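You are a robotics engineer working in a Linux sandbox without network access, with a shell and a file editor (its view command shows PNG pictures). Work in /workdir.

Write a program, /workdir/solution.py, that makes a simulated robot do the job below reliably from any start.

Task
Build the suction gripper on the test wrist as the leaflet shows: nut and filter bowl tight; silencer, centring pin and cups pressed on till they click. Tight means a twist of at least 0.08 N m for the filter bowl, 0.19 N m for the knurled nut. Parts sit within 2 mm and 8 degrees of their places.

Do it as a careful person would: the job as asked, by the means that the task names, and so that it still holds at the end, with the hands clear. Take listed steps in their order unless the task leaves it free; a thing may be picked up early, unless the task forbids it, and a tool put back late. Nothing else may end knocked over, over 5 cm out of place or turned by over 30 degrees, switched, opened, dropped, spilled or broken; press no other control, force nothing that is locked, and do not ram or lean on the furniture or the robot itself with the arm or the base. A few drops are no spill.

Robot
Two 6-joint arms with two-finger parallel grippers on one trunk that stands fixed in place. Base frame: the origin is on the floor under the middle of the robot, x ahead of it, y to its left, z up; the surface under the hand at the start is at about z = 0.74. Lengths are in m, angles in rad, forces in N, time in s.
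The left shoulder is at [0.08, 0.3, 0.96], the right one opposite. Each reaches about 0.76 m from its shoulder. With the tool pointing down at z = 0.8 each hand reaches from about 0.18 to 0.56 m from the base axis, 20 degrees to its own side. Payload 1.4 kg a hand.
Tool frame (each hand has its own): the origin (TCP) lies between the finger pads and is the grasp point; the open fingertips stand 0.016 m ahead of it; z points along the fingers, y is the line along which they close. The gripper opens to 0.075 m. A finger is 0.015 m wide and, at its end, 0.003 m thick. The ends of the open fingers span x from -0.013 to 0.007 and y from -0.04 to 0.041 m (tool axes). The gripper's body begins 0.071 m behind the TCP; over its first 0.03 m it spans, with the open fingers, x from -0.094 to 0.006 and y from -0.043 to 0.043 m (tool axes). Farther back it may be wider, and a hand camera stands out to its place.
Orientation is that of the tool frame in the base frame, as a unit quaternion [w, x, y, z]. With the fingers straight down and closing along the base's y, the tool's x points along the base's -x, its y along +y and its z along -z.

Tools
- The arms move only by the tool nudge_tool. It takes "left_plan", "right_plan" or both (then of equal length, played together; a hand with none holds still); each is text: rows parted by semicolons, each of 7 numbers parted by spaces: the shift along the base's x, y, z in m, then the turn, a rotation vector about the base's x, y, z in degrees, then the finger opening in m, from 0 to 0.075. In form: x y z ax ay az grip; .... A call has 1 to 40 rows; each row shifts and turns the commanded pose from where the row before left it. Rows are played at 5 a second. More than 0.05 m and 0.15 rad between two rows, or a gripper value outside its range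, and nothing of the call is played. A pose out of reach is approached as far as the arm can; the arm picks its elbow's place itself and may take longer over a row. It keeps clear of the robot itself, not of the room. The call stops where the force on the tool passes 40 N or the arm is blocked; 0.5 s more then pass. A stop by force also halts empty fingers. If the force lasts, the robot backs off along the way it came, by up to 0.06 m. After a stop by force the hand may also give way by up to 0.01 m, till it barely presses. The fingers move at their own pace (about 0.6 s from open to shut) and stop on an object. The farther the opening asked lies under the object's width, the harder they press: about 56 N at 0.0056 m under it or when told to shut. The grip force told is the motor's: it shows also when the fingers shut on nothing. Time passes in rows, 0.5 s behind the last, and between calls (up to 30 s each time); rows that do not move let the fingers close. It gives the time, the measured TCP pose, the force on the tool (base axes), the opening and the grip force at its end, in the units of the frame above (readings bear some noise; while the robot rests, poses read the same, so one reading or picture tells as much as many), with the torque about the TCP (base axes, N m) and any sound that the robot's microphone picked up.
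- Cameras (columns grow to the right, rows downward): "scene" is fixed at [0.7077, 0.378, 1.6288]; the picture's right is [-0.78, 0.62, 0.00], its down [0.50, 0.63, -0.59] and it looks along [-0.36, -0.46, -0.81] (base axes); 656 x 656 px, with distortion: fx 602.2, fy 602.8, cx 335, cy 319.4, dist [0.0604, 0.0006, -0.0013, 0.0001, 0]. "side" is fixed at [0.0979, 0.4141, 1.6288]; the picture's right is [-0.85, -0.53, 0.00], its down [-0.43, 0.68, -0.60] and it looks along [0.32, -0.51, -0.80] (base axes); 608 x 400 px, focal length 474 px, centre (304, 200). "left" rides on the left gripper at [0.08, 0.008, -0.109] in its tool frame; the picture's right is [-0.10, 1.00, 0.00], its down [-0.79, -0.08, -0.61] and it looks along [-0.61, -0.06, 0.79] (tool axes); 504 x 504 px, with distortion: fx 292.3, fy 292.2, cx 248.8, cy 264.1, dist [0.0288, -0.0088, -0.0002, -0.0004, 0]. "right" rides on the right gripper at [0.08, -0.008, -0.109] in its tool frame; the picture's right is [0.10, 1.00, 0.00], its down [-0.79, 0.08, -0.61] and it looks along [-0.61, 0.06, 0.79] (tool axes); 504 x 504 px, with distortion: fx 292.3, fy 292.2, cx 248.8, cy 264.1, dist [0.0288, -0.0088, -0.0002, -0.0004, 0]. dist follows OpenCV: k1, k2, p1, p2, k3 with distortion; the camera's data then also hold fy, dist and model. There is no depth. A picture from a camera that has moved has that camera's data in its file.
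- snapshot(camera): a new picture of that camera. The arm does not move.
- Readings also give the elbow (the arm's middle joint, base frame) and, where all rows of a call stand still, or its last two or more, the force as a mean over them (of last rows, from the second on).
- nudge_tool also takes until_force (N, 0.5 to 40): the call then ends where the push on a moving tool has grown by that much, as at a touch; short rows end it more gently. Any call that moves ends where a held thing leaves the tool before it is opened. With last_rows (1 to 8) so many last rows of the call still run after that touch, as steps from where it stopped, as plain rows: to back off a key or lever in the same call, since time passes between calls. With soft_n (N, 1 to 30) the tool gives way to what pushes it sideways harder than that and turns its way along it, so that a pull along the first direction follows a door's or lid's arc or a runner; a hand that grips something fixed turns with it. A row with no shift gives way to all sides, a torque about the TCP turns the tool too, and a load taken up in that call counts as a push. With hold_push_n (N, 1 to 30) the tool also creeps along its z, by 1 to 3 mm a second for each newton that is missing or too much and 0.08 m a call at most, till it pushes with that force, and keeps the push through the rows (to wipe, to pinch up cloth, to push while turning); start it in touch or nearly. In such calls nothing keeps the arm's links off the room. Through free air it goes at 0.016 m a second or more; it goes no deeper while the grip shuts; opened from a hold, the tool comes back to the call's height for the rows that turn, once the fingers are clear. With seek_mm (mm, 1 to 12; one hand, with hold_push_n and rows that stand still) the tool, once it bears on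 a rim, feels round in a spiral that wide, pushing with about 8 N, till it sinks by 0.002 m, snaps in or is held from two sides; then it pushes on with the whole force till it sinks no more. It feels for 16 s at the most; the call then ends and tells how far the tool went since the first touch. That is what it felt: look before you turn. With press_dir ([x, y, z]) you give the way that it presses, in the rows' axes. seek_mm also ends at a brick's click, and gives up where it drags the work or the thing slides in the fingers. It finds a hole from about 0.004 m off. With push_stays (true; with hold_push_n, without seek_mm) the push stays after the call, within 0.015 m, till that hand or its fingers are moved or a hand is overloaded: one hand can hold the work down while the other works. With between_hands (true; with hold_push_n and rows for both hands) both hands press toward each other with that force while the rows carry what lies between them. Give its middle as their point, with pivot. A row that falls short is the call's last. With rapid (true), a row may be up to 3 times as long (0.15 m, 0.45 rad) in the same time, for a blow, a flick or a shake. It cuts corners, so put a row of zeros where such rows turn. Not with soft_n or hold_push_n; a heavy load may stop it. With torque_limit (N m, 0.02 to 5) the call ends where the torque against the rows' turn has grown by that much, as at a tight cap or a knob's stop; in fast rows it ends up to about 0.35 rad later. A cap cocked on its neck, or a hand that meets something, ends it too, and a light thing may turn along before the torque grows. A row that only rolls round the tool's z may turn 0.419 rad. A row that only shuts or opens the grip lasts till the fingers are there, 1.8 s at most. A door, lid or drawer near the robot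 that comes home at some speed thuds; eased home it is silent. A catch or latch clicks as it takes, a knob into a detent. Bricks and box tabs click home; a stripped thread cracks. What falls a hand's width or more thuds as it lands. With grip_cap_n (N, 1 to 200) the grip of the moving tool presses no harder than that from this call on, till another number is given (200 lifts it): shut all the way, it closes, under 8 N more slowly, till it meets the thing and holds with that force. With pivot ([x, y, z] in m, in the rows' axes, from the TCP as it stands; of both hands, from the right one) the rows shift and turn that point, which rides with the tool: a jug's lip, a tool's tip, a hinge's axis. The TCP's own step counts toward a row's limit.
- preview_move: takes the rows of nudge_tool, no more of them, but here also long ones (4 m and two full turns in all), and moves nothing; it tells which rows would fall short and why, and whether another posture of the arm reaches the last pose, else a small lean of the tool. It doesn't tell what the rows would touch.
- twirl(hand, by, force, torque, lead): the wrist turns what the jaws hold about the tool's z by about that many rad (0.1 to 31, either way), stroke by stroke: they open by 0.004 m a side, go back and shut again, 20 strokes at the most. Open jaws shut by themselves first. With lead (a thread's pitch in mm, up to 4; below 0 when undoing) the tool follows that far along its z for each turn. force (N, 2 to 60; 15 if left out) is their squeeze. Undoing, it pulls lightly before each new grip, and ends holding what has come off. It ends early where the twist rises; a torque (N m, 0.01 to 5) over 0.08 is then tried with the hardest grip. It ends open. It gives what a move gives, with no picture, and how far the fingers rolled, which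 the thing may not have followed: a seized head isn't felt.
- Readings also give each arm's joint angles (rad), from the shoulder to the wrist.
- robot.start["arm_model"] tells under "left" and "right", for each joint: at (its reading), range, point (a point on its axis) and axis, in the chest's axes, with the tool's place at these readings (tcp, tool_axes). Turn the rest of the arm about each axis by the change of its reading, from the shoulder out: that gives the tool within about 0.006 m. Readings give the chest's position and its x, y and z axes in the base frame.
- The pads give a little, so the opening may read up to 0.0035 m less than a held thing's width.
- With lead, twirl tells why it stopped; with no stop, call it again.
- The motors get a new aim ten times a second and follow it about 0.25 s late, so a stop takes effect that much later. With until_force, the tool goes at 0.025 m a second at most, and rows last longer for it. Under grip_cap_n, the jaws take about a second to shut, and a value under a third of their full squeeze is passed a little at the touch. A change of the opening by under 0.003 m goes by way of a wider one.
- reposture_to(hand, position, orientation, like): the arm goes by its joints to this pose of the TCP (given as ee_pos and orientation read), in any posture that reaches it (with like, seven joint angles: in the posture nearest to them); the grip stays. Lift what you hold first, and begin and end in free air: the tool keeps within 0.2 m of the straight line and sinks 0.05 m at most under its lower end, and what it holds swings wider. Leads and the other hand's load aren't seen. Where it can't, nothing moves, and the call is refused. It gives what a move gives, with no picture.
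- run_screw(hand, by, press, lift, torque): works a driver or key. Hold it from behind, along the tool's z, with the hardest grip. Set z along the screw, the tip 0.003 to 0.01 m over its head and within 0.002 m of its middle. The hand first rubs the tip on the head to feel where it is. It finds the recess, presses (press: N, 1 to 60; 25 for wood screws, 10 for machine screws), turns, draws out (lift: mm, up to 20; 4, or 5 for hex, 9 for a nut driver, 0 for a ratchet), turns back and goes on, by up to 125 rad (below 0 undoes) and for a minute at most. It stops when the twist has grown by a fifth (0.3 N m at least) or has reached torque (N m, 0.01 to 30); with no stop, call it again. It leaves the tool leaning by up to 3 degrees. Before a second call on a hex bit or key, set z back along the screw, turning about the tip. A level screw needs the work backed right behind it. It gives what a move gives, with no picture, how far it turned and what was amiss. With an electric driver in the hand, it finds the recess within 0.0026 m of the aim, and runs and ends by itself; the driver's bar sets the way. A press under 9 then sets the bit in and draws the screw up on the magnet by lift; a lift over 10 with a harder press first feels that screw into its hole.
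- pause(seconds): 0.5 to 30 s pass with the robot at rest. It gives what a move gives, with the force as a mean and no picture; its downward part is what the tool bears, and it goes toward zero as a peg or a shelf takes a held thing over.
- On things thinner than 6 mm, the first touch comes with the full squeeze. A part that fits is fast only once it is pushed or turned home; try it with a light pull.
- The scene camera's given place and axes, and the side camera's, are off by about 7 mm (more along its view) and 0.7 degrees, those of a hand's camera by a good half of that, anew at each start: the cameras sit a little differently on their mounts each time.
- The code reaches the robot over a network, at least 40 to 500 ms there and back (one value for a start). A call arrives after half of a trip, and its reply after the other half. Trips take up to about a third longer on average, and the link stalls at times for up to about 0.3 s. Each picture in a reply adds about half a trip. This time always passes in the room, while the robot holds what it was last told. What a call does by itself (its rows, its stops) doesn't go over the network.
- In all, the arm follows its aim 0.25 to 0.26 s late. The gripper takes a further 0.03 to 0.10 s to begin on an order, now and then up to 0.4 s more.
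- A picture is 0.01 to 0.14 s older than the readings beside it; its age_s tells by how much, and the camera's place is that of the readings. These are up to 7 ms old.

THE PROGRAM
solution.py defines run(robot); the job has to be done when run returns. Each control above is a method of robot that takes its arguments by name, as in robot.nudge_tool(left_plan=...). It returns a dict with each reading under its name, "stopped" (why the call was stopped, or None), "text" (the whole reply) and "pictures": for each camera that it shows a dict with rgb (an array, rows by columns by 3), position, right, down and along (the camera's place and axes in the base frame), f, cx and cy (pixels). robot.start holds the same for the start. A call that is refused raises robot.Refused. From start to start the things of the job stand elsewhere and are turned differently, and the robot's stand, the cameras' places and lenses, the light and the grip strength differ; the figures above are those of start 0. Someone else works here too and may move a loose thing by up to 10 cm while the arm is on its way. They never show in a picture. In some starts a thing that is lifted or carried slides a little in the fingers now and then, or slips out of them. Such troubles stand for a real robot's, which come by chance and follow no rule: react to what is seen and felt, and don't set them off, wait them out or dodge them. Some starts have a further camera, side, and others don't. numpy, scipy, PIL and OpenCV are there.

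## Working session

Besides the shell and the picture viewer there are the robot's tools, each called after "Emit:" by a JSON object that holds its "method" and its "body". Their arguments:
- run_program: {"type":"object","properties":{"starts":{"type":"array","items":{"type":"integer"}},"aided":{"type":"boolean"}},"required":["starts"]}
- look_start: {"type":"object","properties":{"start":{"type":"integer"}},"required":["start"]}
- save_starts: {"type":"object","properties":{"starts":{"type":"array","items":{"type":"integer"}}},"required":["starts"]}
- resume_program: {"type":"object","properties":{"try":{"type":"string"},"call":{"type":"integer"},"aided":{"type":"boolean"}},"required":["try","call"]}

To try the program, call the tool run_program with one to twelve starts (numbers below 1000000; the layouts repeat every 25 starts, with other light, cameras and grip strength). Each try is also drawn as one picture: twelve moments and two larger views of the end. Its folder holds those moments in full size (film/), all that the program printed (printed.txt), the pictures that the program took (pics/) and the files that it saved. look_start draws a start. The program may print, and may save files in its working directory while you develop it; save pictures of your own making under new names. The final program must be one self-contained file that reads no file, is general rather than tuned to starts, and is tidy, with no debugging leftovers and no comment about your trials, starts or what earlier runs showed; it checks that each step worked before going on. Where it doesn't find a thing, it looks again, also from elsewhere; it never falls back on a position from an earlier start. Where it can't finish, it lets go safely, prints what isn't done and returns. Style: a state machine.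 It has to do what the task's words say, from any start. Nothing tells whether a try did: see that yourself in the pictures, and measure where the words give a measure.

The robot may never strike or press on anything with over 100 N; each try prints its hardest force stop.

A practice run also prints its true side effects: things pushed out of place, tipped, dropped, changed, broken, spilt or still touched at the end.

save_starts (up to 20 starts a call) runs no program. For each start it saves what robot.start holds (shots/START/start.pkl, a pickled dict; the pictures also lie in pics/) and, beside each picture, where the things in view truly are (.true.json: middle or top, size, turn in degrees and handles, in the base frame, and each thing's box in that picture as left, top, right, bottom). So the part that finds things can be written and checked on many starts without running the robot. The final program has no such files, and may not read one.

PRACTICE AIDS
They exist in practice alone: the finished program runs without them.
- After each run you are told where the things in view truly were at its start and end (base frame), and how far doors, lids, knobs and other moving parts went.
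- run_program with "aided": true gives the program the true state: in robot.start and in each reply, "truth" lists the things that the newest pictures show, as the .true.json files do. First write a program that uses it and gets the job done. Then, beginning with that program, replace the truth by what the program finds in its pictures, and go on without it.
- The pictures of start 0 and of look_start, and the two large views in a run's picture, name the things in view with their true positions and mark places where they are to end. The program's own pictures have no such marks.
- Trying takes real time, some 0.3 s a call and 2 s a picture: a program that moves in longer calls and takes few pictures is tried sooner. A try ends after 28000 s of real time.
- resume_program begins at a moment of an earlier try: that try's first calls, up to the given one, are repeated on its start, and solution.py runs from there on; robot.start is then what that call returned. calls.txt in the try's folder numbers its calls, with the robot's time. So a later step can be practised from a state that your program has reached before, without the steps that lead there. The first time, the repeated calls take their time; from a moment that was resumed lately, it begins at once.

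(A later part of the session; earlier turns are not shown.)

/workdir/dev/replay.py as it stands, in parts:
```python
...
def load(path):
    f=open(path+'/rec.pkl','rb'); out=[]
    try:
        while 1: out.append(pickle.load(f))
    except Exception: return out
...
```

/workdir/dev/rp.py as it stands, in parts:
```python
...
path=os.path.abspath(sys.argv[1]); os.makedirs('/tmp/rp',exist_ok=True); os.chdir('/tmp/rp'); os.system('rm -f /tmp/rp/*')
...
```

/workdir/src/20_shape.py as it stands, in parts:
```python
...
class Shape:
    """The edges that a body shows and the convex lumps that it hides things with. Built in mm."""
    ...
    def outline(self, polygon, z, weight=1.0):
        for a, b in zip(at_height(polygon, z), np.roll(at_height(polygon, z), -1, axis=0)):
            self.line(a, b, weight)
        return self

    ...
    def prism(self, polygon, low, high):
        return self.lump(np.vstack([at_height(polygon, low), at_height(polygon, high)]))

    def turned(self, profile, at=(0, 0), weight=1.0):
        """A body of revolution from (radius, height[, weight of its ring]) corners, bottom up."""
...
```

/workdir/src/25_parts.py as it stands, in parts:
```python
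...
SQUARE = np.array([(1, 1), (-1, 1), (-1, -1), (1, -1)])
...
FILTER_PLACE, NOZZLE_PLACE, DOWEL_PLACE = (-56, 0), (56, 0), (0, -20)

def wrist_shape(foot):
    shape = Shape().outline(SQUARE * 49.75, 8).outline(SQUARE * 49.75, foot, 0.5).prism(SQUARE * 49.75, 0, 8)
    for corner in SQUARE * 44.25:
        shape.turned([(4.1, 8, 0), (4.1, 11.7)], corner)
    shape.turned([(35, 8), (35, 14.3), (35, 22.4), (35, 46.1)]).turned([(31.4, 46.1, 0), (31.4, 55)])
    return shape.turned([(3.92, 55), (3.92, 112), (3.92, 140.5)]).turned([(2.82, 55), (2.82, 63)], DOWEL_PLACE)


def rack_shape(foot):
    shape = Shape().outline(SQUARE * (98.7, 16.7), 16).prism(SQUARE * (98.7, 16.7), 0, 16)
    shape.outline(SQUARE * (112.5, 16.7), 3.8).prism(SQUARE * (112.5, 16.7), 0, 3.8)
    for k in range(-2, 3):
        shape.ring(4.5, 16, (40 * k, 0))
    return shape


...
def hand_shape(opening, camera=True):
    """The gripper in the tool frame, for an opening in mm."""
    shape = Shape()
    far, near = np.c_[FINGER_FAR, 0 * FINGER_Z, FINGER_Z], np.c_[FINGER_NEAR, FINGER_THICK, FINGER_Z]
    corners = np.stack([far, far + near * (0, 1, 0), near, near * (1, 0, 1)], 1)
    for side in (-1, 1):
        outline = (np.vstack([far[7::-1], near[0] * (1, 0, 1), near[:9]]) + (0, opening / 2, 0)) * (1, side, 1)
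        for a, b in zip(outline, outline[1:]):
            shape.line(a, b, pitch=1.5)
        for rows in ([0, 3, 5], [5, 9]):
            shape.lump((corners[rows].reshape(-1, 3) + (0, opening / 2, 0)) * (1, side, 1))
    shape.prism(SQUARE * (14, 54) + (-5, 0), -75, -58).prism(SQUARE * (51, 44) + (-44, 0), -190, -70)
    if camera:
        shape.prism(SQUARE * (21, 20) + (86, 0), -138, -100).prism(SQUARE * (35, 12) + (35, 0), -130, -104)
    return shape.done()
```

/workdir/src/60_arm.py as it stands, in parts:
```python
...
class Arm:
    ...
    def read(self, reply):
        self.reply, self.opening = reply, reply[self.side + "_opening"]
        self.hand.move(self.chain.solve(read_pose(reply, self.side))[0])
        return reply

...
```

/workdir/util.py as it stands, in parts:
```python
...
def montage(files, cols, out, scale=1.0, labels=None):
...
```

```bash
cd /workdir && cat src/70_plan.py src/80_cell.py dev/aid.py dev/e2.py dev/rec.py dev/mock.py dev/replay.py dev/rp.py dev/show.sh build.py core.py
```

```text
# ---------------------------------------------------------------- planning grasps and ways

DOWNWARD = np.diag([-1.0, 1.0, -1.0])
PAD = np.array([-1.0, 0.0, 10.0]) * MM
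JOINT_ROOM = 0.07
FINGER_GAP = 7 * MM
HOVER = 0.04


def grasp_frame(kind, yaw, tilt, height):
    """The tool in a part's frame. With the part upright, the lowest corner of the fingers is at height."""
    axes = rotation(UP * yaw) @ rotation((0, -tilt, 0)) @ DOWNWARD
    tips = np.c_[[FINGER_FAR[0], FINGER_NEAR[0]], [0, 0], [FINGER_Z[0]] * 2] * MM - PAD
    return frame(UP * (height - (tips @ axes.T)[:, 2].min()) - axes @ PAD, axes)


class Obstacles:
    """What the hand and its load must keep clear of, as things stand now."""

    def __init__(self, world, wrist, without=()):
        self.table = world.table.pose[2, 3]
        self.bodies = [(body.kind.shape, body.pose) for body in world.things()
                       if body not in without and not isinstance(body.parent, Hand)]
        self.middles = np.array([apply(pose, shape.middle) for shape, pose in self.bodies]).reshape(-1, 3)
        self.sizes = np.array([shape.size for shape, _ in self.bodies])
        self.tops = [apply(pose, shape.corners)[:, 2].max() for shape, pose in self.bodies]
        self.wrist = wrist.pose[:3, 3] if wrist else None

    def room(self, points):
        """Distance of points from the leaflet behind the wrist and from the station beside it."""
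        if self.wrist is None:
            return 1.0
        x, y, z = (points - self.wrist).T
        leaflet = np.max([0.866 * (0.17 - x) + 0.5 * z, np.abs(y - 0.015) - 0.22, z - 0.27], axis=0)
        return np.minimum(leaflet, np.maximum(0.45 - y, z - 0.08)).min()

    def gap(self, shape, pose, enough=0.02, floor=0.0):
        """Distance of the shape at this pose from the nearest obstacle. The table counts as lower by floor."""
        corners = apply(pose, shape.corners)
        lowest = corners[:, 2].min()
        gap = min(enough, lowest - self.table + floor, self.room(corners))
        back = inverse(pose)
        near = shape.distance(apply(back, self.middles)) - self.sizes if self.bodies else []
        for (other, place), top, distance in zip(self.bodies, self.tops, near):
            if distance < gap and lowest - top < gap:
                gap = min(gap, shape.distance(apply(back @ place, other.skin)).min(),
                          other.distance(apply(inverse(place), corners)).min())
        return gap


def way_gap(arm, obstacles, first, last, opening):
    """The least distance from obstacles along a straight joint move; it may be as near as at either end."""
    ends = arm.chain.pose(np.array([first, last]))
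    count = int(np.linalg.norm(base_step(*ends) * (1, 1, 1, 0.13, 0.13, 0.13)) / 0.014) + 3
    joints = np.linspace(first, last, count)
    bends = np.linspace(arm.hand.bend(first), arm.hand.bend(last), count)
    gaps = []
    for pose in arm.chain.pose(joints + bends):
        gaps.append(obstacles.gap(hand_shape(round(opening / MM)), pose, 0.03))
        if arm.load:
            gaps[-1] = min(gaps[-1], obstacles.gap(arm.load.kind.shape, pose @ arm.load.local, 0.03))
    return np.array(gaps)


def find_way(arm, obstacles, goal, opening):
    """Joint stations that lead to the goal clear of everything, by as short a detour as will do."""
    def detours(joints):
        pose = arm.chain.pose(joints)
        inward = unit((arm.chain.root - pose[:3, 3]) * (1, 1, 0))
        found = [(0.0, joints)]
        for lift, pull in itertools.product((0.03, 0.06, 0.1, 0.14, 0.19, 0.24), (0, 0.025, 0.06, 0.12, 0.2)):
            station, room = arm.chain.solve(shifted(pose, UP * lift + inward * pull))
            if room > JOINT_ROOM:
                found.append((lift + 0.7 * pull, station))
        return found

    @functools.lru_cache(None)
    def shortfall(first, last):
        gaps = way_gap(arm, obstacles, np.array(first), np.array(last), opening)
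        wanted = np.full(len(gaps), 0.022)
        ramp = 0.002 * np.arange(len(gaps)) - 0.002
        if first == here:
            wanted = np.minimum(wanted, gaps[0] + ramp)
        if last == there:
            wanted = np.minimum(wanted, gaps[-1] + ramp[::-1])
        return max(0.0, (wanted - gaps).max())

    here, there = tuple(arm.joints), tuple(goal)
    pairs = sorted(itertools.product(detours(arm.joints), detours(goal)), key=lambda pair: pair[0][0] + pair[1][0])
    best = (np.inf, None)
    for (_, first), (_, second) in pairs:
        stations = list(dict.fromkeys([here, tuple(first), tuple(second), there]))
        legs = list(zip(stations, stations[1:]))
        worst = 0.0
        for leg in legs[:1] + legs[:0:-1]:
            if worst < best[0]:
                worst = max(worst, shortfall(*leg))
        if worst < best[0]:
            best = (worst, [np.array(station) for station in stations[1:]])
        if worst == 0:
            break
    return best


def reach_cost(arm, poses, rise):
    """What it costs the arm to take each tool pose and to rise from it; infinite where it can't."""
    poses = np.asarray(poses)
    joints, room = arm.chain.solve(poses)
    raised = poses.copy()
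    raised[..., 2, 3] += rise
    room = np.minimum(room, arm.chain.solve(raised)[1])
    cost = 0.25 * joints[..., 5] ** 2 + 0.5 * (joints[..., 4] - np.pi / 2) ** 2 + 0.04 / np.maximum(room, 0.01)
    return np.where(room > JOINT_ROOM + 0.02, cost, np.inf)


def grasps_of(kind, pose):
    """Candidate grasps of a part, as tool poses in its frame, each with a cost."""
    if kind.square:
        yaws = np.arange(0, 2 * np.pi - 0.1, kind.square)
    else:
        yaws = np.arange(24) * 15 * DEG
    return [(grasp_frame(kind, yaw, tilt * DEG, height), ((tilt - 15) / 25) ** 2 + 0.3 * rank)
            for yaw in yaws for tilt in range(0, 51, 5) for rank, height in enumerate(kind.heights)]


def alike(kind, pose):
    """The poses that look the same as this one."""
    return np.array([pose @ frame(yaw=yaw) for yaw in np.arange(0, 2 * np.pi - 0.1, kind.period or 15 * DEG)])


def cramp(obstacles, kind, pose, gap=FINGER_GAP):
    """A cost for how near the hand, opened round a part, comes to other things; infinite if too near."""
    clear = obstacles.gap(hand_shape(round((kind.width + 2 * gap) / MM)), pose, 0.012, floor=0.012)
    return (0.012 - clear) * 150 if clear > 0.002 else np.inf


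def choose_grasp(arms, obstacles, part, goal, rise):
    """The best arm, grasp and one of the like goals for moving a part in one go: (cost, arm, grasp, goal)."""
    grasps, costs = map(np.array, zip(*grasps_of(part.kind, part.pose)))
    goals = alike(part.kind, goal)
    options = []
    for arm in arms:
        totals = (costs + reach_cost(arm, part.pose @ grasps, HOVER))[:, None] + reach_cost(
            arm, goals[None] @ grasps[:, None], rise)
        options += [(totals[g, k], arm, g, k) for g, k in np.argwhere(np.isfinite(totals))]
    taking = functools.lru_cache(None)(lambda g: cramp(obstacles, part.kind, part.pose @ grasps[g]))
    best = (np.inf, None, None, None)
    for cost, arm, g, k in sorted(options, key=lambda option: option[0]):
        if cost >= best[0]:
            break
        cost += taking(g)
        if cost < best[0]:
            cost += cramp(obstacles, part.kind, goals[k] @ grasps[g], 3 * MM)
            if cost < best[0]:
                best = (cost, arm, grasps[g], goals[k])
    return best
# ---------------------------------------------------------------- seeing and handling

class Trouble(Exception):
    """A step didn't work out."""


class Cell:
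    """The robot at its bench."""

    def __init__(self, robot):
        self.robot, self.world = robot, World()
        self.arms = [Arm(robot, self.world, side) for side in ("left", "right")]
        self.wrist = None
        for arm in self.arms:
            self.see_fingers(arm, Picture(robot.start["pictures"][arm.side]))

    def group(self, body):
        riders = [(rider.kind.shape, rider.local) for rider in self.world.things() if rider.parent is body and rider.fitted]
        return [(body.shape, np.eye(4))] + riders

    def screens(self, arm, without):
        view = inverse(arm.camera.pose)
        bodies = [(body.kind.shape, view @ body.pose) for body in self.world.things()
                  if body is not without and not (body.parent is without and body.fitted)]
        return bodies + [(arm.shape, inverse(arm.camera.local))] * (without is not arm.hand)

    def see_fingers(self, arm, picture):
        fit = find(picture, [(arm.shape, np.eye(4))], *self.world.expect(arm.hand, arm.camera),
                   self.screens(arm, arm.hand), widths=(4, 2.5, 1.5, 1))
        if fit.support > 0.6:
            self.world.learn(arm.hand, arm.camera, fit)

    def see(self, arm, picture, body):
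        """Fits a known body in the picture. True if it is there, False if not, None if the picture can't tell."""
        guess, covariance = self.world.expect(body, arm.camera)
        if not picture.shows(apply(guess, body.shape.corners)).any():
            return None
        fit = find(picture, self.group(body), guess, covariance, self.screens(arm, body))
        body.fit = fit
        if fit.count < 30:
            return None
        if fit.support < 0.22 or fit.surprise > 40:
            return False
        self.world.learn(body, arm.camera, fit)
        return True

    def look(self, arm, first=()):
        picture = arm.picture()
        others = [body for body in self.world.things() if body not in first and not body.fitted
                  and not (isinstance(body.parent, Hand) and body.parent is not arm.hand)]
        others.sort(key=lambda body: -body.shape.size)
        return picture, {body: self.see(arm, picture, body) for body in list(first) + others}

    def travel(self, arm, pose, opening=None, speed=1.0):
        goal = arm.hand.joints_for(pose)
        shortfall, stations = find_way(arm, Obstacles(self.world, self.wrist), goal,
                                       max(arm.opening, opening or 0))
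        if shortfall > 0.012:
            raise Trouble("no clear way")
        if stations:
            arm.follow(arm.legs(stations, speed), grips=opening)

WR={(0.359, -0.104): (0, -0.103), (0.312, -0.195): (1, -0.303), (0.478, -0.052): (2, -0.203), (0.609, 0.022): (3, -0.103), (0.307, 0.311): (4, 0.085), (0.364, -0.048): (5, -0.103), (0.36, -0.117): (6, -0.103), (0.38, -0.118): (7, -0.06), (0.295, 0.145): (8, -0.203), (0.279, -0.218): (9, -0.39), (0.417, -0.012): (10, -0.303), (0.594, 0.154): (11, -0.103), (0.6, 0.058): (12, -0.003), (0.334, -0.071): (13, -0.003), (0.347, -0.044): (14, -0.066), (0.318, 0.017): (15, -0.003), (0.333, 0.235): (16, 0.097), (0.315, 0.222): (17, -0.003), (0.273, -0.106): (18, 0.055), (0.31, -0.098): (19, -0.303), (0.564, 0.282): (20, -0.003), (0.35, -0.099): (21, -0.203), (0.346, 0.051): (22, -0.003), (0.307, 0.019): (23, -0.003), (0.478, -0.022): (24, -0.315)}
def layout(robot): return WR[tuple([t for t in robot.start['truth'] if t['name']=='coupling'][0]['centre'][:2])]
def aided_world(cell,wy):
    w=cell.world; kinds={k.name:k for k in PARTS}
    cell.wrist=Body(w,WRIST,w.table,frame((.493,wy,0),yaw=-np.pi/2),spread((8,3,.3),(.1,.1,.5)))
    Body(w,RACK,w.table,frame((.493+.0245,wy-.212,0),yaw=-np.pi/2),spread((8,4,.3),(.1,.1,.5)))
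    for t in cell.robot.start['truth']:
        if t['tilt']<20: Body(w,kinds[t['name']],w.table,frame(t['centre'][:2]+[0],yaw=t['yaw']*DEG),spread((1,1,.3),(.15,.15,1)))
def mmdeg(v): return np.r_[v[:3]/MM,v[3:]/DEG]
def report(seen): return ' '.join('%s:%s%.2f/%d/%d'%(b.kind.name.split()[-1][:4],'+' if ok else '-',b.fit.support,b.fit.count,b.fit.surprise) for b,ok in seen.items() if ok is not None)
def overlay(cell,arm,pic,name,k=3):
    im=cv2.resize(pic.rgb[...,::-1],None,fx=k,fy=k,interpolation=cv2.INTER_CUBIC)
    for b in cell.world.things():
        if b.fitted: continue
        pose=inverse(arm.camera.pose)@b.pose; P,T,W=visible_edges(pic,pose,cell.group(b),cell.screens(arm,b))
        for u in pic.project(apply(pose,P[W>0])): cv2.circle(im,tuple(np.round(((u+.5)*k-.5)*8).astype(int)),5,(0,255,0),-1,cv2.LINE_AA,3)
    cv2.imwrite('o_%03d_%s.jpg'%(REC.n,name),im)
def L(cell,arm,tag,first=()):
    pic,seen=cell.look(arm,first); log(tag,report(seen)); overlay(cell,arm,pic,tag); return seen
def S(arm,tag,goal=None,point=np.zeros(3)):
    r=arm.reply; s=arm.side
    log(tag,'' if goal is None else mmdeg(arm.miss(goal,point)),'lag',((arm.aim-arm.joints)*1000).round(),'F',r[s+'_force'],'T',r[s+'_wrist_torque'],'op',r[s+'_opening'],r[s+'_finger_force'],r['stopped'] or '',[l for l in r['text'].split('\n') if 'sound' in l.lower() or 'hear' in l.lower()] or '')

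def pick(cell,arm,part,grasp):
    op=min(WIDE_OPEN,part.kind.width+2*FINGER_GAP)
    cell.travel(arm,shifted(part.pose@grasp,UP*HOVER),op); S(arm,'hover',shifted(part.pose@grasp,UP*HOVER))
    L(cell,arm,'hover',[part])
    arm.follow(arm.line(shifted(part.pose@grasp,UP*.012))); S(arm,'near',shifted(part.pose@grasp,UP*.012))
    L(cell,arm,'near',[part])
    goal=part.pose@grasp
    arm.follow(arm.line(goal,.005)); S(arm,'down',goal)
    for i in range(3):
        if arm.trim(goal,PAD,np.r_[1.5*MM,1.5*MM,1*MM,2*DEG,2*DEG,2*DEG],1): break
        S(arm,'trim',goal)
    L(cell,arm,'at',[part])
    arm.set_grip(0); S(arm,'shut',goal)
    part.hand_over(arm.hand,spread(1.5,1.5)); arm.load=part
    y=part.local[1,3]; rates=np.zeros((1,len(cell.world.covariance))); rates[0,part.states][:3]=part.local[1,:3]
    log('offcentre',y/MM); cell.world.measure(rates,np.array([-y]),np.eye(1)*(.3*MM)**2)
    arm.follow(arm.line(shifted(arm.hand.pose,UP*.03))); S(arm,'lifted')
    L(cell,arm,'lifted',[part]); log('inhand',mmdeg(step_between(inverse(grasp),part.local)))

def control_test(cell):
    arm=cell.arms[1]; rng=np.random.default_rng(1); out=[]
    cell.travel(arm,frame((.5,-.42,.9),rotation(UP*-.27)@rotation((0,-.35,0))@DOWNWARD)); q0=arm.joints.copy()
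    for k in range(3):
        for s in (1,-1): arm.follow(arm.legs([q0+s*.03],.3)); log('lead',s,(arm.aim-arm.joints)*1000)
    lead=arm.lead.copy(); mid=lead.mean(0); D=(lead[1]-lead[0])/2; log(lead*1000)
    for trial in range(16):
      for name in ('step','ramp','back','dith1','dith2','dith3','pulse'):
        q=arm.joints.copy(); d=rng.uniform(.002,.012,6)*np.where(rng.random(6)<.5-(q-q0)*20,1,-1); t=q+d; s=np.sign(d)
        if name=='step': A=[t+mid+s*D]*2
        if name=='ramp': A=[q+mid+s*D+d*k for k in (0,.25,.5,.75,1,1)]
        if name=='back': A=[t+mid-D-.02]*2+[t+mid+D-k for k in (.02,.015,.01,.005,0,0)]
        if name=='dith1': A=[t+mid+(-1)**k*D*a for k,a in enumerate(np.linspace(2.6,1.2,12))]
        if name=='dith2': A=[t+mid+(-1)**(k//2)*(D+a) for k,a in enumerate(np.linspace(.012,-.002,16))]
        if name=='dith3': A=[t+mid+(-1)**k*(D*1.15+a) for k,a in enumerate(np.linspace(.016,0,16))]
        if name=='pulse': A=[q+mid+s*D*1.15+d/.8]*2
        arm.play(A+[t+mid]); q1=arm.joints.copy()
        out.append((name,q,t,q1))
    _pk.dump((lead,out),open('ctl.pkl','wb'))
def run(robot):
    cell=Cell(robot); n,wy=layout(robot); aided_world(cell,wy); w=cell.world
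    if n in (4,16): return control_test(cell)
    for arm in cell.arms: L(cell,arm,'start')
    part=[b for b in w.things() if b.kind is COUPLING][0]
    cost,arm,grasp,goal=choose_grasp(cell.arms,Obstacles(w,cell.wrist,[part]),part,cell.wrist.pose@frame(UP*.055),.1)
    log('grasp',cost,arm and arm.side,np.degrees(np.arccos(-grasp[2,2])))
    pick(cell,arm,part,grasp)
    if arm.opening<.05: return
    at=lambda z,x=0,y=0:shifted(cell.wrist.pose,np.r_[x,y,z]*MM)@inverse(part.local)
    W=lambda:mmdeg(base_step(cell.wrist.pose,part.pose))
    def see(tag): L(cell,arm,tag,[cell.wrist,part]); log('   rel',W())
    cell.travel(arm,at(165)); see('over')
    for x,y in ((0,0),(0,1.2),(1.2,0),(0,-2.4),(-2.4,0),(0,0)):
        arm.follow(arm.line(at(162,x,y),.008)); arm.follow(arm.line(at(150,x,y),.003)); see('above')
        arm.follow(arm.line(at(132,x,y),.003)); S(arm,'push %s %s'%(x,y)); see('pushed')
        arm.follow(arm.line(shifted(arm.hand.pose,UP*.03),.008))
    arm.follow(arm.line(at(162,2,2),.008)); arm.follow(arm.line(at(149,2,2),.003)); see('above')
    r=arm.read(robot.nudge_tool(**{arm.side+'_plan':'; '.join(['0 0 0 0 0 0 0']*3)},hold_push_n=8,seek_mm=5,press_dir=[0,0,-1])); log(r['text'][-420:]); S(arm,'seek'); see('seek')
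    arm.aim=arm.joints; g=shifted(arm.hand.pose,UP*.004); arm.follow(arm.line(g,.002)); S(arm,'up',g)
    if W()[2]<137:
        for z in (110,80,68,52):
            arm.follow(arm.line(at(z),.006)); S(arm,'z%d'%z); see('z%d'%z)
        arm.set_grip(.066); S(arm,'open'); part.hand_over(cell.wrist,spread(2,2)); arm.load=None
        arm.follow(arm.line(shifted(arm.hand.pose,UP*.03))); see('after')

import pickle as _pk, time as _tm
np.set_printoptions(precision=2,suppress=True,linewidth=200)
class Recorder:
    def __init__(s,robot):
        s._r=robot; s.start=robot.start; s.Refused=robot.Refused; s.n=0; s.time=robot.start['time']; s.truth=robot.start.get('truth')
        s._f=open('rec.pkl','wb'); _pk.dump(('start',{},robot.start),s._f)
    def __getattr__(s,name):
        def call(**k):
            r=getattr(s._r,name)(**k); s.n+=1; s.time=r.get('time',s.time); s.truth=r.get('truth',s.truth)
            _pk.dump((name,k,r),s._f); s._f.flush(); return r
        return call
_run=run
def run(robot):
    global REC,LOG
    REC=robot if type(robot).__name__=='Replay' else Recorder(robot); LOG=open('log.txt','w'); t=_tm.process_time()
    try: _run(REC)
    except Exception:
        import traceback; traceback.print_exc(file=LOG); print('CRASH',traceback.format_exc()[-200:])
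    finally: print('calls',REC.n,'sim',REC.time,'cpu',round(_tm.process_time()-t)); LOG.close()
def log(*a):
    print(REC.n,REC.time,*a,file=LOG,flush=True)
"""Kinematic stand-in for smoke tests: no contacts, pictures are flat."""
import pickle,sys,os,glob,json,numpy as np
sys.path.insert(0,'/workdir')
import solution as S
from scipy.spatial.transform import Rotation
def truth(s):
    T={}
    for f in glob.glob(f'/workdir/shots/{s}/pics/*.true.json'):
        for t in json.load(open(f))['things']: T[(t['name'],tuple(t['centre']))]=t
    return list(T.values())
class Mock:
    class Refused(Exception): pass
    def __init__(s,n):
        s.start=pickle.load(open(f'/workdir/shots/{n}/start.pkl','rb')); s.start['truth']=truth(n); s.t=0
        H=('left','right'); s.C={h:S.Chain(s.start,h) for h in H}; s.cmd={h:S.read_pose(s.start,h) for h in H}
        s.q={h:s.C[h].solve(s.cmd[h])[0] for h in H}; s.g={h:.075 for h in H}
        s.m={h:S.inverse(s.cmd[h])@S.Picture(s.start['pictures'][h]).pose for h in H}
    def reply(s):
        r=dict(stopped=None,text='',time=round(s.t,1))
        for h in s.C:
            T=s.C[h].pose(s.q[h]); x,y,z,w=Rotation.from_matrix(T[:3,:3]).as_quat()
            r.update({h+'_ee_pos':T[:3,3].round(4).tolist(),h+'_orientation':[w,x,y,z],h+'_force':[0,0,0],h+'_mean force':[0,0,0],h+'_wrist_torque':[0,0,0],h+'_opening':s.g[h],h+'_finger_force':0})
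        return r
    def nudge_tool(s,left_plan=None,right_plan=None,rapid=False,**k):
        for h,p in (('left',left_plan),('right',right_plan)):
            if not p: continue
            R=np.array([[float(v) for v in r.split()] for r in p.split(';')]); assert 1<=len(R)<=40; k3=3 if rapid else 1
            for r in R:
                assert np.linalg.norm(r[:3])<=.05*k3 and np.radians(np.linalg.norm(r[3:6]))<=.15*k3 and 0<=r[6]<=.075,r
                s.cmd[h]=S.frame(s.cmd[h][:3,3]+r[:3],S.rotation(np.radians(r[3:6]))@s.cmd[h][:3,:3]); a,room=s.C[h].solve(s.cmd[h])
                if room<-0.1: print('out of reach',room)
                s.q[h]=np.clip(s.q[h],a-S.FRICTION_LEAD[1],a-S.FRICTION_LEAD[0]); s.g[h]=r[6]; s.t+=.2
        s.t+=.7; return s.reply()
    def pause(s,seconds): s.t+=seconds; return s.reply()
    def snapshot(s,camera):
        d=dict(s.start['pictures'][camera]); 
        if camera in s.C:
            T=s.C[camera].pose(s.q[camera])@s.m[camera]; d.update(position=T[:3,3],right=T[:3,0],down=T[:3,1],along=T[:3,2],rgb=d['rgb']*0+120)
        return dict(pictures={camera:d})
    def __getattr__(s,n): return lambda **k:s.reply()
if __name__=='__main__':
    os.makedirs('/tmp/mock',exist_ok=True); os.chdir('/tmp/mock')
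    for n in sys.argv[1:]: S.run(Mock(int(n)))
import pickle,sys,os
def load(path):
    f=open(path+'/rec.pkl','rb'); out=[]
    try:
        while 1: out.append(pickle.load(f))
    except Exception: return out
class End(BaseException): pass
class Replay:
    replay=True
    class Refused(Exception): pass
    def __init__(s,path,upto=10**9):
        s.calls=load(path); s.start=s.calls[0][2]; s.n=0; s.time=0; s.truth=s.start.get('truth'); s.upto=upto
    def __getattr__(s,name):
        def call(**k):
            if s.n+1>=min(len(s.calls),s.upto+1): raise End('end')
            if s.calls[s.n+1][0]!=name: raise End(f'diverged at {s.n+1}')
            s.n+=1; r=s.calls[s.n][2]; s.time=r.get('time',s.time); s.truth=r.get('truth',s.truth); return r
        return call
import sys,os; sys.path.insert(0,'/workdir'); sys.path.insert(0,'/workdir/dev')
import solution as S, replay
path=os.path.abspath(sys.argv[1]); os.makedirs('/tmp/rp',exist_ok=True); os.chdir('/tmp/rp'); os.system('rm -f /tmp/rp/*')
try: S.run(replay.Replay(path,*map(int,sys.argv[2:3])))
except replay.End as e: print(e)
sed -E 's/ (body|mani|plat|bowl|sile|nut|stem|rack|cart|elem|pin|cup):[-+][0-9.]+\/[0-9]+\/[0-9]+//g; s/  +/ /g' $1 | cut -c1-${2:-210}
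import glob,sys
files=sorted(glob.glob('/workdir/src/[0-9]*.py'))
if len(sys.argv)>1 and sys.argv[1]=='final': src='\n'.join(open(f).read() for f in files)
else: src='\n'.join(open(f).read() for f in files+sys.argv[1:]+['/workdir/dev/rec.py'])
open('/workdir/solution.py','w').write(src)
import glob as _g, pickle, json, sys, time
for _f in sorted(_g.glob('/workdir/src/[0-9]*.py')): exec(compile(open(_f).read(),_f,'exec'),globals())
np.set_printoptions(precision=3,suppress=True,linewidth=170)
def draw(pic,pose,bodies,screens=(),im=None,k=3,col=(0,255,0)):
    if im is None: im=cv2.resize(pic.rgb[...,::-1],None,fx=k,fy=k,interpolation=cv2.INTER_CUBIC)
    P,T,W=visible_edges(pic,pose,bodies,screens)
    for u in pic.project(apply(pose,P[W>0])): cv2.circle(im,tuple(np.round(((u+.5)*k-.5)*8).astype(int)),6,col,-1,cv2.LINE_AA,3)
    return im
def crop(im,uv,w,k=3):
    return cv2.getRectSubPix(im,(2*w*k,2*w*k),(float(round(uv[0]*k))+.5,float(round(uv[1]*k))+.5))[::-1,::-1].copy()
```

View /workdir/start0/pics/000_scene.png

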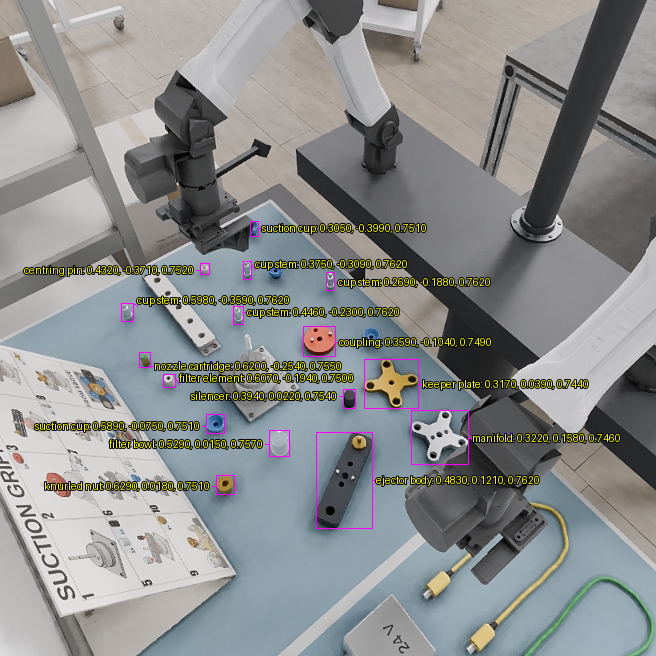

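```bash
cd /workdir && cat dev/s1.py dev/shapefit.py && ls runs runs/012_start7 | head -60 && cat util.py
```

```text
from shapefit import *
def build(px,py,pt,sx,sy,sr,sh,r0,z0,r1,z1,z2,r2,z3,rf,zf,sd,zt,st,tr,tz,dr,dz):
    s=Shape().outline(SQUARE*(px,py),pt).outline(SQUARE*(px,py),1.2,.5).prism(SQUARE*(px,py),0,pt)
    for c in SQUARE*(sx,sy): s.turned([(sr,pt,0),(sr,sh)],c)
    s.turned([(r0,pt),(r0,z0,0),(r1,z0),(r1,z1),(r1,z2),(r2,z3),(rf,z3,0),(rf,zf)])
    return s.turned([(sd,zf),(sd,zt),(sd,st,0),(tr,tz)]).turned([(dr,zf),(dr,dz)],(0,-20))
p=dict(px=54.6,py=49.6,pt=8,sx=47,sy=42,sr=4.1,sh=11.7,r0=33,z0=14.3,r1=35,z1=22.4,z2=44,r2=33.5,z3=46,rf=31.4,zf=55,sd=3.92,zt=112,st=141.5,tr=2.5,tz=144,dr=2.9,dz=63)
S=ba_samples('wrist',.26); print(len(S))
p=refine(build,p,S); S.sort(key=lambda d:np.linalg.norm(d['guess'][:3,3])); sheet(build,p,S[::3],size=470)
import sys; sys.path.insert(0,'/workdir'); sys.path.insert(0,'/workdir/dev')
from core import *
def refine(build,p0,samples,widths=(2,1.5,1,1,.7,.7),fixed=(),sigma=1.0):
    """samples: dicts pic, guess, cov, screens[, others]"""
    p=dict(p0); keys=[k for k in p if k not in fixed]
    for w in widths:
        S=build(**p).done(); dS=[]
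        for k in keys:
            for e in (1e-3,-1e-3):
                s2=build(**{**p,k:p[k]+e}).done()
                if s2.edges.shape==S.edges.shape and s2.walls.shape==S.walls.shape: dS.append((e,s2)); break
        H=np.eye(len(keys))/sigma**2; b=np.array([p0[k]-p[k] for k in keys])/sigma**2; sup=[]; hit=np.zeros(len(S.edges)); tot=hit.copy()
        for d in samples:
            pic=d['pic']; B=[(S,np.eye(4))]+d.get('others',[])
            f=Fit(pic,B,d['guess'],d['cov'],d['screens'],d.get('pose'),(1.5*w,w,w)); d['pose']=f.pose; sup.append(f.support); d['sup']=f.support
            P,T,W=visible_edges(pic,f.pose,B,d['screens']); eye=inverse(f.pose)[:3,3]; P0=S.outline_from(eye)[0]
            G=np.zeros((len(P),3,len(keys))); G[:len(P0)]=np.stack([(s2.outline_from(eye)[0]-P0)/e for e,s2 in dS],-1)
            k=W>0; P,T,W,G=P[k],T[k],W[k],G[k]
            if len(P)<25: continue
            px,nr=edge_pixels(pic,f.pose,P,T); off,tr=nearest_edges(pic,px,nr,w)
            Jc=np.einsum('ni,nij->nj',nr,pixel_rates(pic,f.pose,P)); Jg=np.einsum('ni,nij->nj',Jc[:,:3],G)
            wt=W*tr/(1+(off/(.9*w))**2)**1.5; pr=np.linalg.inv(d['cov'])
            Hi=np.linalg.inv(Jc.T@(wt[:,None]*Jc)+pr); bc=Jc.T@(wt*off)+pr@step_between(f.pose,d['guess']); Hcg=Jc.T@(wt[:,None]*Jg)
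            H+=Jg.T@(wt[:,None]*Jg)-Hcg.T@Hi@Hcg; b+=Jg.T@(wt*off)-Hcg.T@Hi@bc
        x=np.linalg.solve(H,b)*1.3
        for k,v in zip(keys,x): p[k]+=v
        print(w,np.percentile(sup,[10,50,90]).round(2),round(np.abs(x).max(),2),flush=True)
    print({k:round(float(v),2) for k,v in p.items()})
    return p
def sheet(build,p,samples,name='v/a.png',n=8,size=440):
    S=build(**p).done(); ims=[]
    for d in samples[:n]:
        pic=d['pic']; B=[(S,np.eye(4))]+d.get('others',[]); u=pic.project(apply(d['pose'],S.corners)); u=np.clip(u,0,503); c=(u.min(0)+u.max(0))/2; w=np.ptp(u,axis=0).max()/2+6; k=size/2/w
        im=cv2.warpAffine(pic.rgb[...,::-1],np.array([[k,0,size/2-k*c[0]],[0,k,size/2-k*c[1]]]),(size,size),flags=cv2.INTER_CUBIC)
        P,T,W=visible_edges(pic,d['pose'],B,d['screens'])
        for v in (pic.project(apply(d['pose'],P[W>0]))-c)*k+size/2: cv2.circle(im,tuple(np.round(v*8).astype(int)),4,(0,255,0),-1,cv2.LINE_AA,3)
        ims.append(im[::-1,::-1])
    ims+=[ims[0]*0]*(-len(ims)%4)
    cv2.imwrite(name,np.vstack([np.hstack(ims[i:i+4]) for i in range(0,len(ims),4)]))
def ba_samples(name,near=.3,cov=spread(1.2,.3)):
    import geomodel
    data,worlds,D=pickle.load(open('/workdir/ba2.pkl','rb')); kinds={k.name.replace('test ',''):k for k in PARTS+[WRIST,RACK]}; out=[]
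    for d in data:
        if d['s'] in (23,) or d['sup']<.8*np.median([x['sup'] for x in data if x['s']==d['s'] and x['l']['h']==d['l']['h']]): continue
        pic=None
        for b in worlds[d['s']]:
            g=d['pose']@b[1]
            if b[0]==name and np.linalg.norm(apply(g,kinds[name].shape.middle))<near:
                pic=pic or Picture(d['l']['pic'])
                if pic.shows(apply(g,kinds[name].shape.corners)).mean()>.6:
                    out.append(dict(pic=pic,guess=g,cov=cov,screens=[(hand_shape(75,False),p) for _,p in d['scr']]+[(kinds[o[0]].shape,d['pose']@o[1]) for o in worlds[d['s']] if o is not b]))
    return out
runs:
002_start1
004_start0
005_start1
006_start0
006_start3
007_start0
008_start0
008_start1
009_start12
009_start13
009_start23
010_start0
010_start12
010_start13
011_start0
011_start13
012_start22
012_start4
012_start7

runs/012_start7:
calls.txt
film
film.png
log.txt
o_001_start.jpg
o_002_start.jpg
o_004_hover.jpg
o_006_near.jpg
o_011_at.jpg
o_014_lifted.jpg
o_016_over.jpg
o_019_above.jpg
o_021_pushed.jpg
o_025_above.jpg
o_027_pushed.jpg
o_031_above.jpg
o_033_pushed.jpg
o_037_above.jpg
o_039_pushed.jpg
o_043_above.jpg
o_045_pushed.jpg
o_049_above.jpg
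o_051_pushed.jpg
o_055_above.jpg
o_057_seek.jpg
pics
printed.txt
rec.pkl
solution.py
import cv2, numpy as np
def montage(files, cols, out, scale=1.0, labels=None):
    ims=[cv2.imread(f) if isinstance(f,str) else f for f in files]
    ims=[cv2.resize(i,None,fx=scale,fy=scale,interpolation=cv2.INTER_CUBIC if scale>1 else cv2.INTER_AREA) for i in ims]
    h=max(i.shape[0] for i in ims); w=max(i.shape[1] for i in ims)
    rows=(len(ims)+cols-1)//cols
    M=np.zeros((rows*h,cols*w,3),np.uint8)
    for k,i in enumerate(ims):
        r,c=divmod(k,cols); M[r*h:r*h+i.shape[0],c*w:c*w+i.shape[1]]=i
        if labels: cv2.putText(M,str(labels[k]),(c*w+3,r*h+14),0,0.5,(0,0,255),1)
    cv2.imwrite(out,M)
def plot(series,w=420,h=260,title='',dots=False):
    im=np.full((h,w,3),255,np.uint8)
    xs=np.concatenate([np.asarray(s[0],float) for s in series]); ys=np.concatenate([np.asarray(s[1],float) for s in series])
    x0,x1,y0,y1=np.nanmin(xs),np.nanmax(xs),np.nanmin(ys),np.nanmax(ys); x1+=1e-9;y1+=1e-9
    cols=[(0,0,220),(0,150,0),(220,0,0),(0,150,200),(180,0,180),(90,90,90),(200,160,0)]
    f=lambda x,y:(int(45+(x-x0)/(x1-x0)*(w-55)),int(h-20-(y-y0)/(y1-y0)*(h-40)))
    if y0<0<y1: cv2.line(im,f(x0,0),f(x1,0),(200,200,200))
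    for k,s in enumerate(series):
        P=[f(x,y) for x,y in zip(s[0],s[1]) if np.isfinite(x+y)]
        if not dots: cv2.polylines(im,[np.array(P)],False,cols[k%7],1,cv2.LINE_AA)
        for p in P: cv2.circle(im,p,2 if dots else 1,cols[k%7],-1)
    for t,p in (('%.3g'%y1,(0,22)),('%.3g'%y0,(0,h-20)),('%.3g'%x0,(40,h-5)),('%.3g'%x1,(w-45,h-5)),(title,(60,12))): cv2.putText(im,t,p,0,0.4,(0,0,0),1,cv2.LINE_AA)
    return im
```

```bash
cd /workdir && python - <<'E'
import re
s=open('src/25_parts.py').read()
a=s.index('def wrist_shape'); b=s.index('def rack_shape')
s=s[:a]+'''def wrist_shape(foot):
    plate = SQUARE * (55, 49.85)
    shape = Shape().outline(plate, 7.6).outline(plate, foot, 0.5).prism(plate, 0, 7.6)
    for corner in SQUARE * (47, 41.9):
        shape.turned([(3.9, 7.6, 0), (3.9, 10.9)], corner)
    shape.turned([(33, 7.6), (33, 14.6, 0), (35.1, 14.6), (35.1, 22.8), (35.1, 46.3), (31.4, 46.3, 0), (31.4, 55)])
    shape.turned([(3.93, 55), (3.93, 112.4), (3.93, 142.4, 0), (3.1, 145.2)])
    return shape.turned([(2.83, 55), (2.83, 62.7)], DOWEL_PLACE)


'''+s[b:]
open('src/25_parts.py','w').write(s)
E
cat > /tmp/a.py <<'E'
import sys; sys.path.insert(0,'/workdir'); sys.path.insert(0,'/workdir/dev')
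from core import *
import replay
ims=[]
for run,ks in (('012_start22',(16,)),('012_start7',(19,))):
    C=replay.load('/workdir/runs/'+run)
    snaps=[(i,c) for i,c in enumerate(C) if c[0]=='snapshot']
    print(run,[i for i,_ in snaps])
    for i,c in snaps:
        if i in ks or (run.endswith('22') and i==snaps[7][0]):
            side=c[1]['camera']; ims.append(cv2.resize(c[2]['pictures'][side]['rgb'][::-1,::-1,::-1],None,fx=1.4,fy=1.4,interpolation=cv2.INTER_CUBIC))
cv2.imwrite('v/a.png',np.hstack(ims[-2:]))
print(C[3][2]['text'])
E
python /tmp/a.py
```

```text
012_start22 [1, 2, 4, 6, 8, 11, 13, 16, 18, 22, 24, 28, 30, 34, 36, 40, 42, 46, 48, 52, 54, 57, 59, 61, 63, 66]
012_start7 [1, 2, 4, 6, 11, 14, 16, 19, 21, 25, 27, 31, 33, 37, 39, 43, 45, 49, 51, 55, 57]
time: 4.3
left_ee_pos: [0.3969, 0.3003, 0.8838]
left_orientation: [0.002, 0.008, 1.0, 0.003]
left_force: [0.2, 0.4, -0.8]
left_wrist_torque: [-0.02, 0.01, 0.03]
left_opening: 0.0747
left_finger_force: 0.0
left_joint angles: [0.003, 0.464, 0.0, 1.635, 1.038, 1.578, -0.01]
left_elbow: [0.1963, 0.2982, 1.1961]
right_ee_pos: [0.3805, -0.1125, 0.8049]
right_orientation: [0.175, 0.277, 0.945, -0.013]
right_force: [3.2, 1.9, -1.5]
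right_wrist_torque: [0.0, 0.1, 0.06]
right_opening: 0.07
right_finger_force: 0.0
right_joint angles: [0.55, 0.449, 0.0, 1.998, 0.473, 1.845, 1.089]
right_elbow: [0.1731, -0.2319, 1.1985]
right joints allow a turn about the tool's z of: [0.873, -3.316]
chest position: [-0.0001, 0.0001, 0.9601]
chest axes: [[1.0, 0.0, 0.0], [0.0, 1.0, 0.0], [0.0, 0.0, 1.0]]
```

View /workdir/v/a.png

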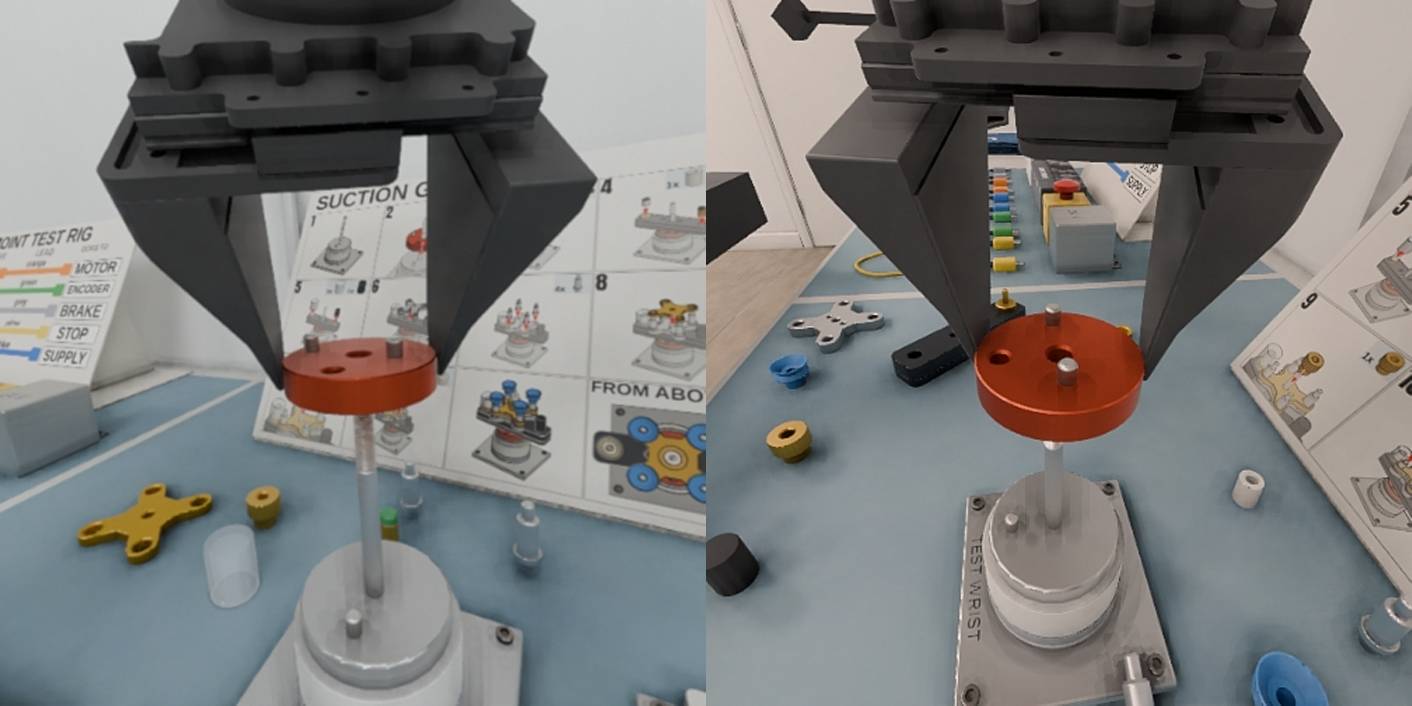

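```bash
cd /workdir && python - <<'E'
s=open('src/25_parts.py').read()
s=s.replace("shape.prism(SQUARE * (14, 54) + (-5, 0), -75, -58)","shape.prism(SQUARE * (10, 54) + (-6, 0), -75, -61)")
open('src/25_parts.py','w').write(s)
E
python build.py dev/aid.py dev/e2.py && python dev/rp.py runs/012_start7 && bash dev/show.sh /tmp/rp/log.txt 150 | grep -v "^[0-9]* [0-9.]* trim" | head -60; cd /tmp/rp; python -c "
import sys; sys.path.insert(0,'/workdir'); import util,cv2
util.montage([cv2.imread(f)[::-1,::-1] for f in ['o_019_above.jpg','o_033_pushed.jpg']],2,'/workdir/v/a.png',.55)"
```

```text
calls 7 sim 8.2 cpu 3
diverged at 8
1 0 start wris:+0.66/63/0
2 0 start wris:+0.47/400/4 coup:+0.57/215/3
2 0 grasp 2.2569986750674893 right 19.999999999999993
3 4.3 hover [ 0.17 -0.87 -3.66 -0.1 -0.07 -1.15] lag [ -7. -19. 15. -27. -20. -35.] F [3.2, 1.9, -1.5] T [0.0, 0.1, 0.06] op 0.07 0.0 
4 4.3 hover coup:-0.18/235/13 wris:+0.24/441/15
5 6.3 near [ 3.02 -3.32 0.9 -0.27 -0.04 0.35] lag [ 3. 22. 9. -23. 15. -10.] F [1.3, -1.0, 1.7] T [-0.09, 0.01, 0.03] op 0.07 0.0 
6 6.3 near coup:-0.17/231/1 wris:-0.22/330/1
7 8.2 down [ 0.85 -1.3 0.21 -0.22 0.13 -0.09] lag [ 11. 24. 6. -18. 14. 17.] F [0.5, 0.7, 3.0] T [-0.04, 0.05, -0.05] op 0.07 0.1 [ WARN:0@0.011] global loadsave.cpp:275 findDecoder imread_('o_019_above.jpg'): can't open/read file: check file path/integrity
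Traceback (most recent call last):
  File "<string>", line 3, in <module>
    util.montage([cv2.imread(f)[::-1,::-1] for f in ['o_019_above.jpg','o_033_pushed.jpg']],2,'/workdir/v/a.png',.55)
                  ~~~~~~~~~~~~~^^^^^^^^^^^
TypeError: 'NoneType' object is not subscriptable
```

View /workdir/v/a.png

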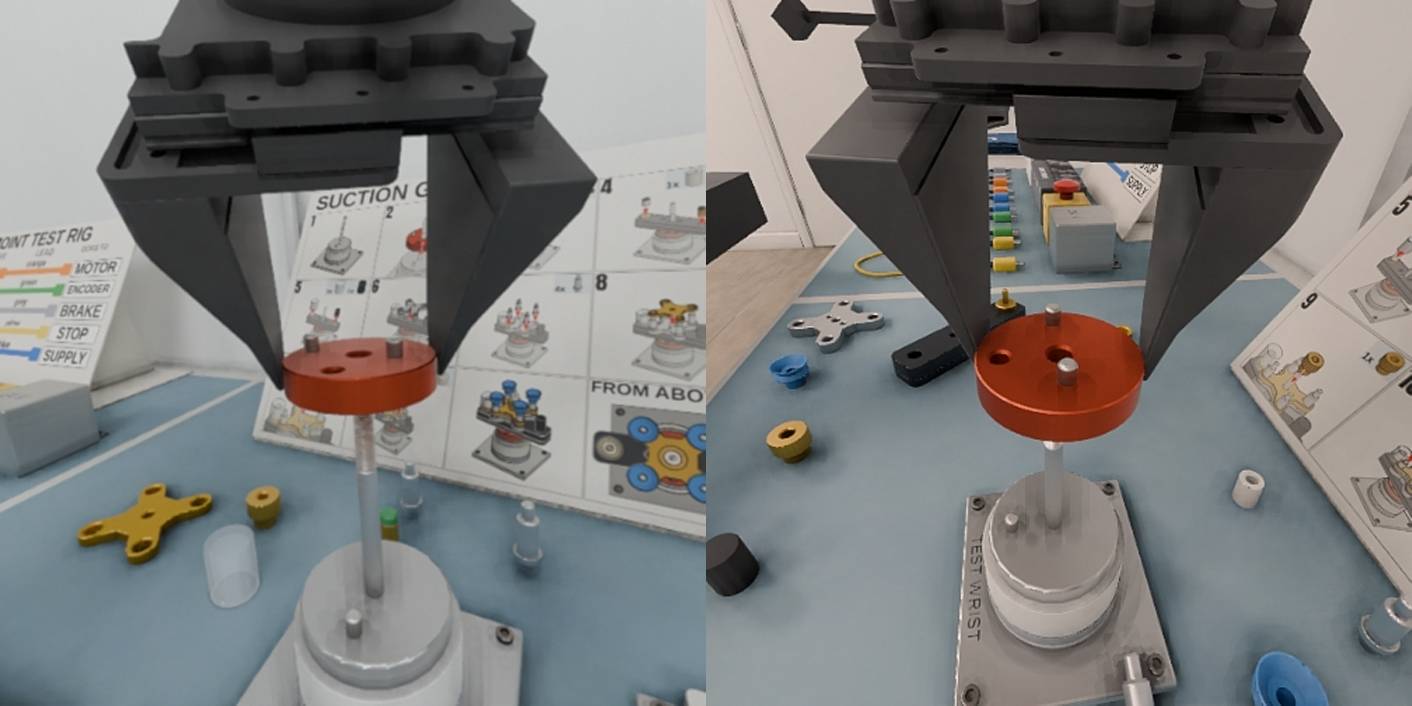

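```bash
cd /workdir && head -8 runs/012_start7/log.txt | cut -c1-250; head -8 /tmp/rp/log.txt | cut -c1-250; cd /tmp/rp; python -c "
import sys; sys.path.insert(0,'/workdir'); import util,cv2
util.montage([cv2.imread(f)[::-1,::-1] for f in ['o_002_start.jpg','o_004_hover.jpg']],2,'/workdir/v/a.png',.6)"
```

```text
1 0.0 start body:+0.77/351/1 mani:+0.65/219/0 elem:+0.76/74/0
2 0.0 start rack:+0.30/326/3 wris:+0.43/410/1 coup:+0.54/215/3 stem:+0.39/132/5 stem:+0.46/149/3 cup:+0.60/101/0 cart:+0.60/99/7 pin:+0.65/99/1
2 0.0 grasp 2.276491840741836 right 19.999999999999993
3 4.3 hover [ 0.22 -1.09 -2.45 -0.18 -0.26 -1.12] lag [ -8. -23.  17. -26. -23. -34.] F [3.2, 1.9, -1.5] T [0.0, 0.1, 0.06] op 0.07 0.0  
4 4.3 hover coup:-0.17/235/16 rack:+0.35/266/28 wris:+0.35/437/16 stem:-0.10/46/0 cup:-0.18/126/0 cart:-0.19/98/0 pin:-0.12/102/0
5 6.3 near [ 2.64 -2.01  1.93 -0.31 -0.17  0.48] lag [ -3.  19.   9. -21.  13. -11.] F [1.3, -1.0, 1.7] T [-0.09, 0.01, 0.03] op 0.07 0.0  
6 6.3 near coup:-0.16/231/0 rack:+0.31/249/17 wris:+0.26/311/2 cup:-0.14/74/1 pin:-0.08/101/2
7 8.2 down [ 0.12 -0.32  1.07 -0.29  0.12  0.01] lag [  7.  20.   6. -11.  12.  15.] F [0.5, 0.7, 3.0] T [-0.04, 0.05, -0.05] op 0.07 0.1  
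1 0 start wris:+0.66/63/0 body:+0.76/351/2 mani:+0.65/219/0 elem:+0.76/74/0
2 0 start rack:+0.55/332/5 wris:+0.47/400/4 coup:+0.57/215/3 stem:+0.40/132/3 stem:+0.48/149/2 cup:+0.64/101/0 cart:+0.61/99/2 pin:+0.66/99/1
2 0 grasp 2.2569986750674893 right 19.999999999999993
3 4.3 hover [ 0.17 -0.87 -3.66 -0.1  -0.07 -1.15] lag [ -7. -19.  15. -27. -20. -35.] F [3.2, 1.9, -1.5] T [0.0, 0.1, 0.06] op 0.07 0.0  
4 4.3 hover coup:-0.18/235/13 rack:+0.35/268/19 wris:+0.24/441/15 stem:-0.14/45/0 cup:-0.16/127/0 cart:-0.18/101/0 pin:-0.12/102/0
5 6.3 near [ 3.02 -3.32  0.9  -0.27 -0.04  0.35] lag [  3.  22.   9. -23.  15. -10.] F [1.3, -1.0, 1.7] T [-0.09, 0.01, 0.03] op 0.07 0.0  
6 6.3 near coup:-0.17/231/1 rack:+0.35/253/14 wris:-0.22/330/1 cup:-0.14/75/1 pin:-0.12/101/6
7 8.2 down [ 0.85 -1.3   0.21 -0.22  0.13 -0.09] lag [ 11.  24.   6. -18.  14.  17.] F [0.5, 0.7, 3.0] T [-0.04, 0.05, -0.05] op 0.07 0.1  
```

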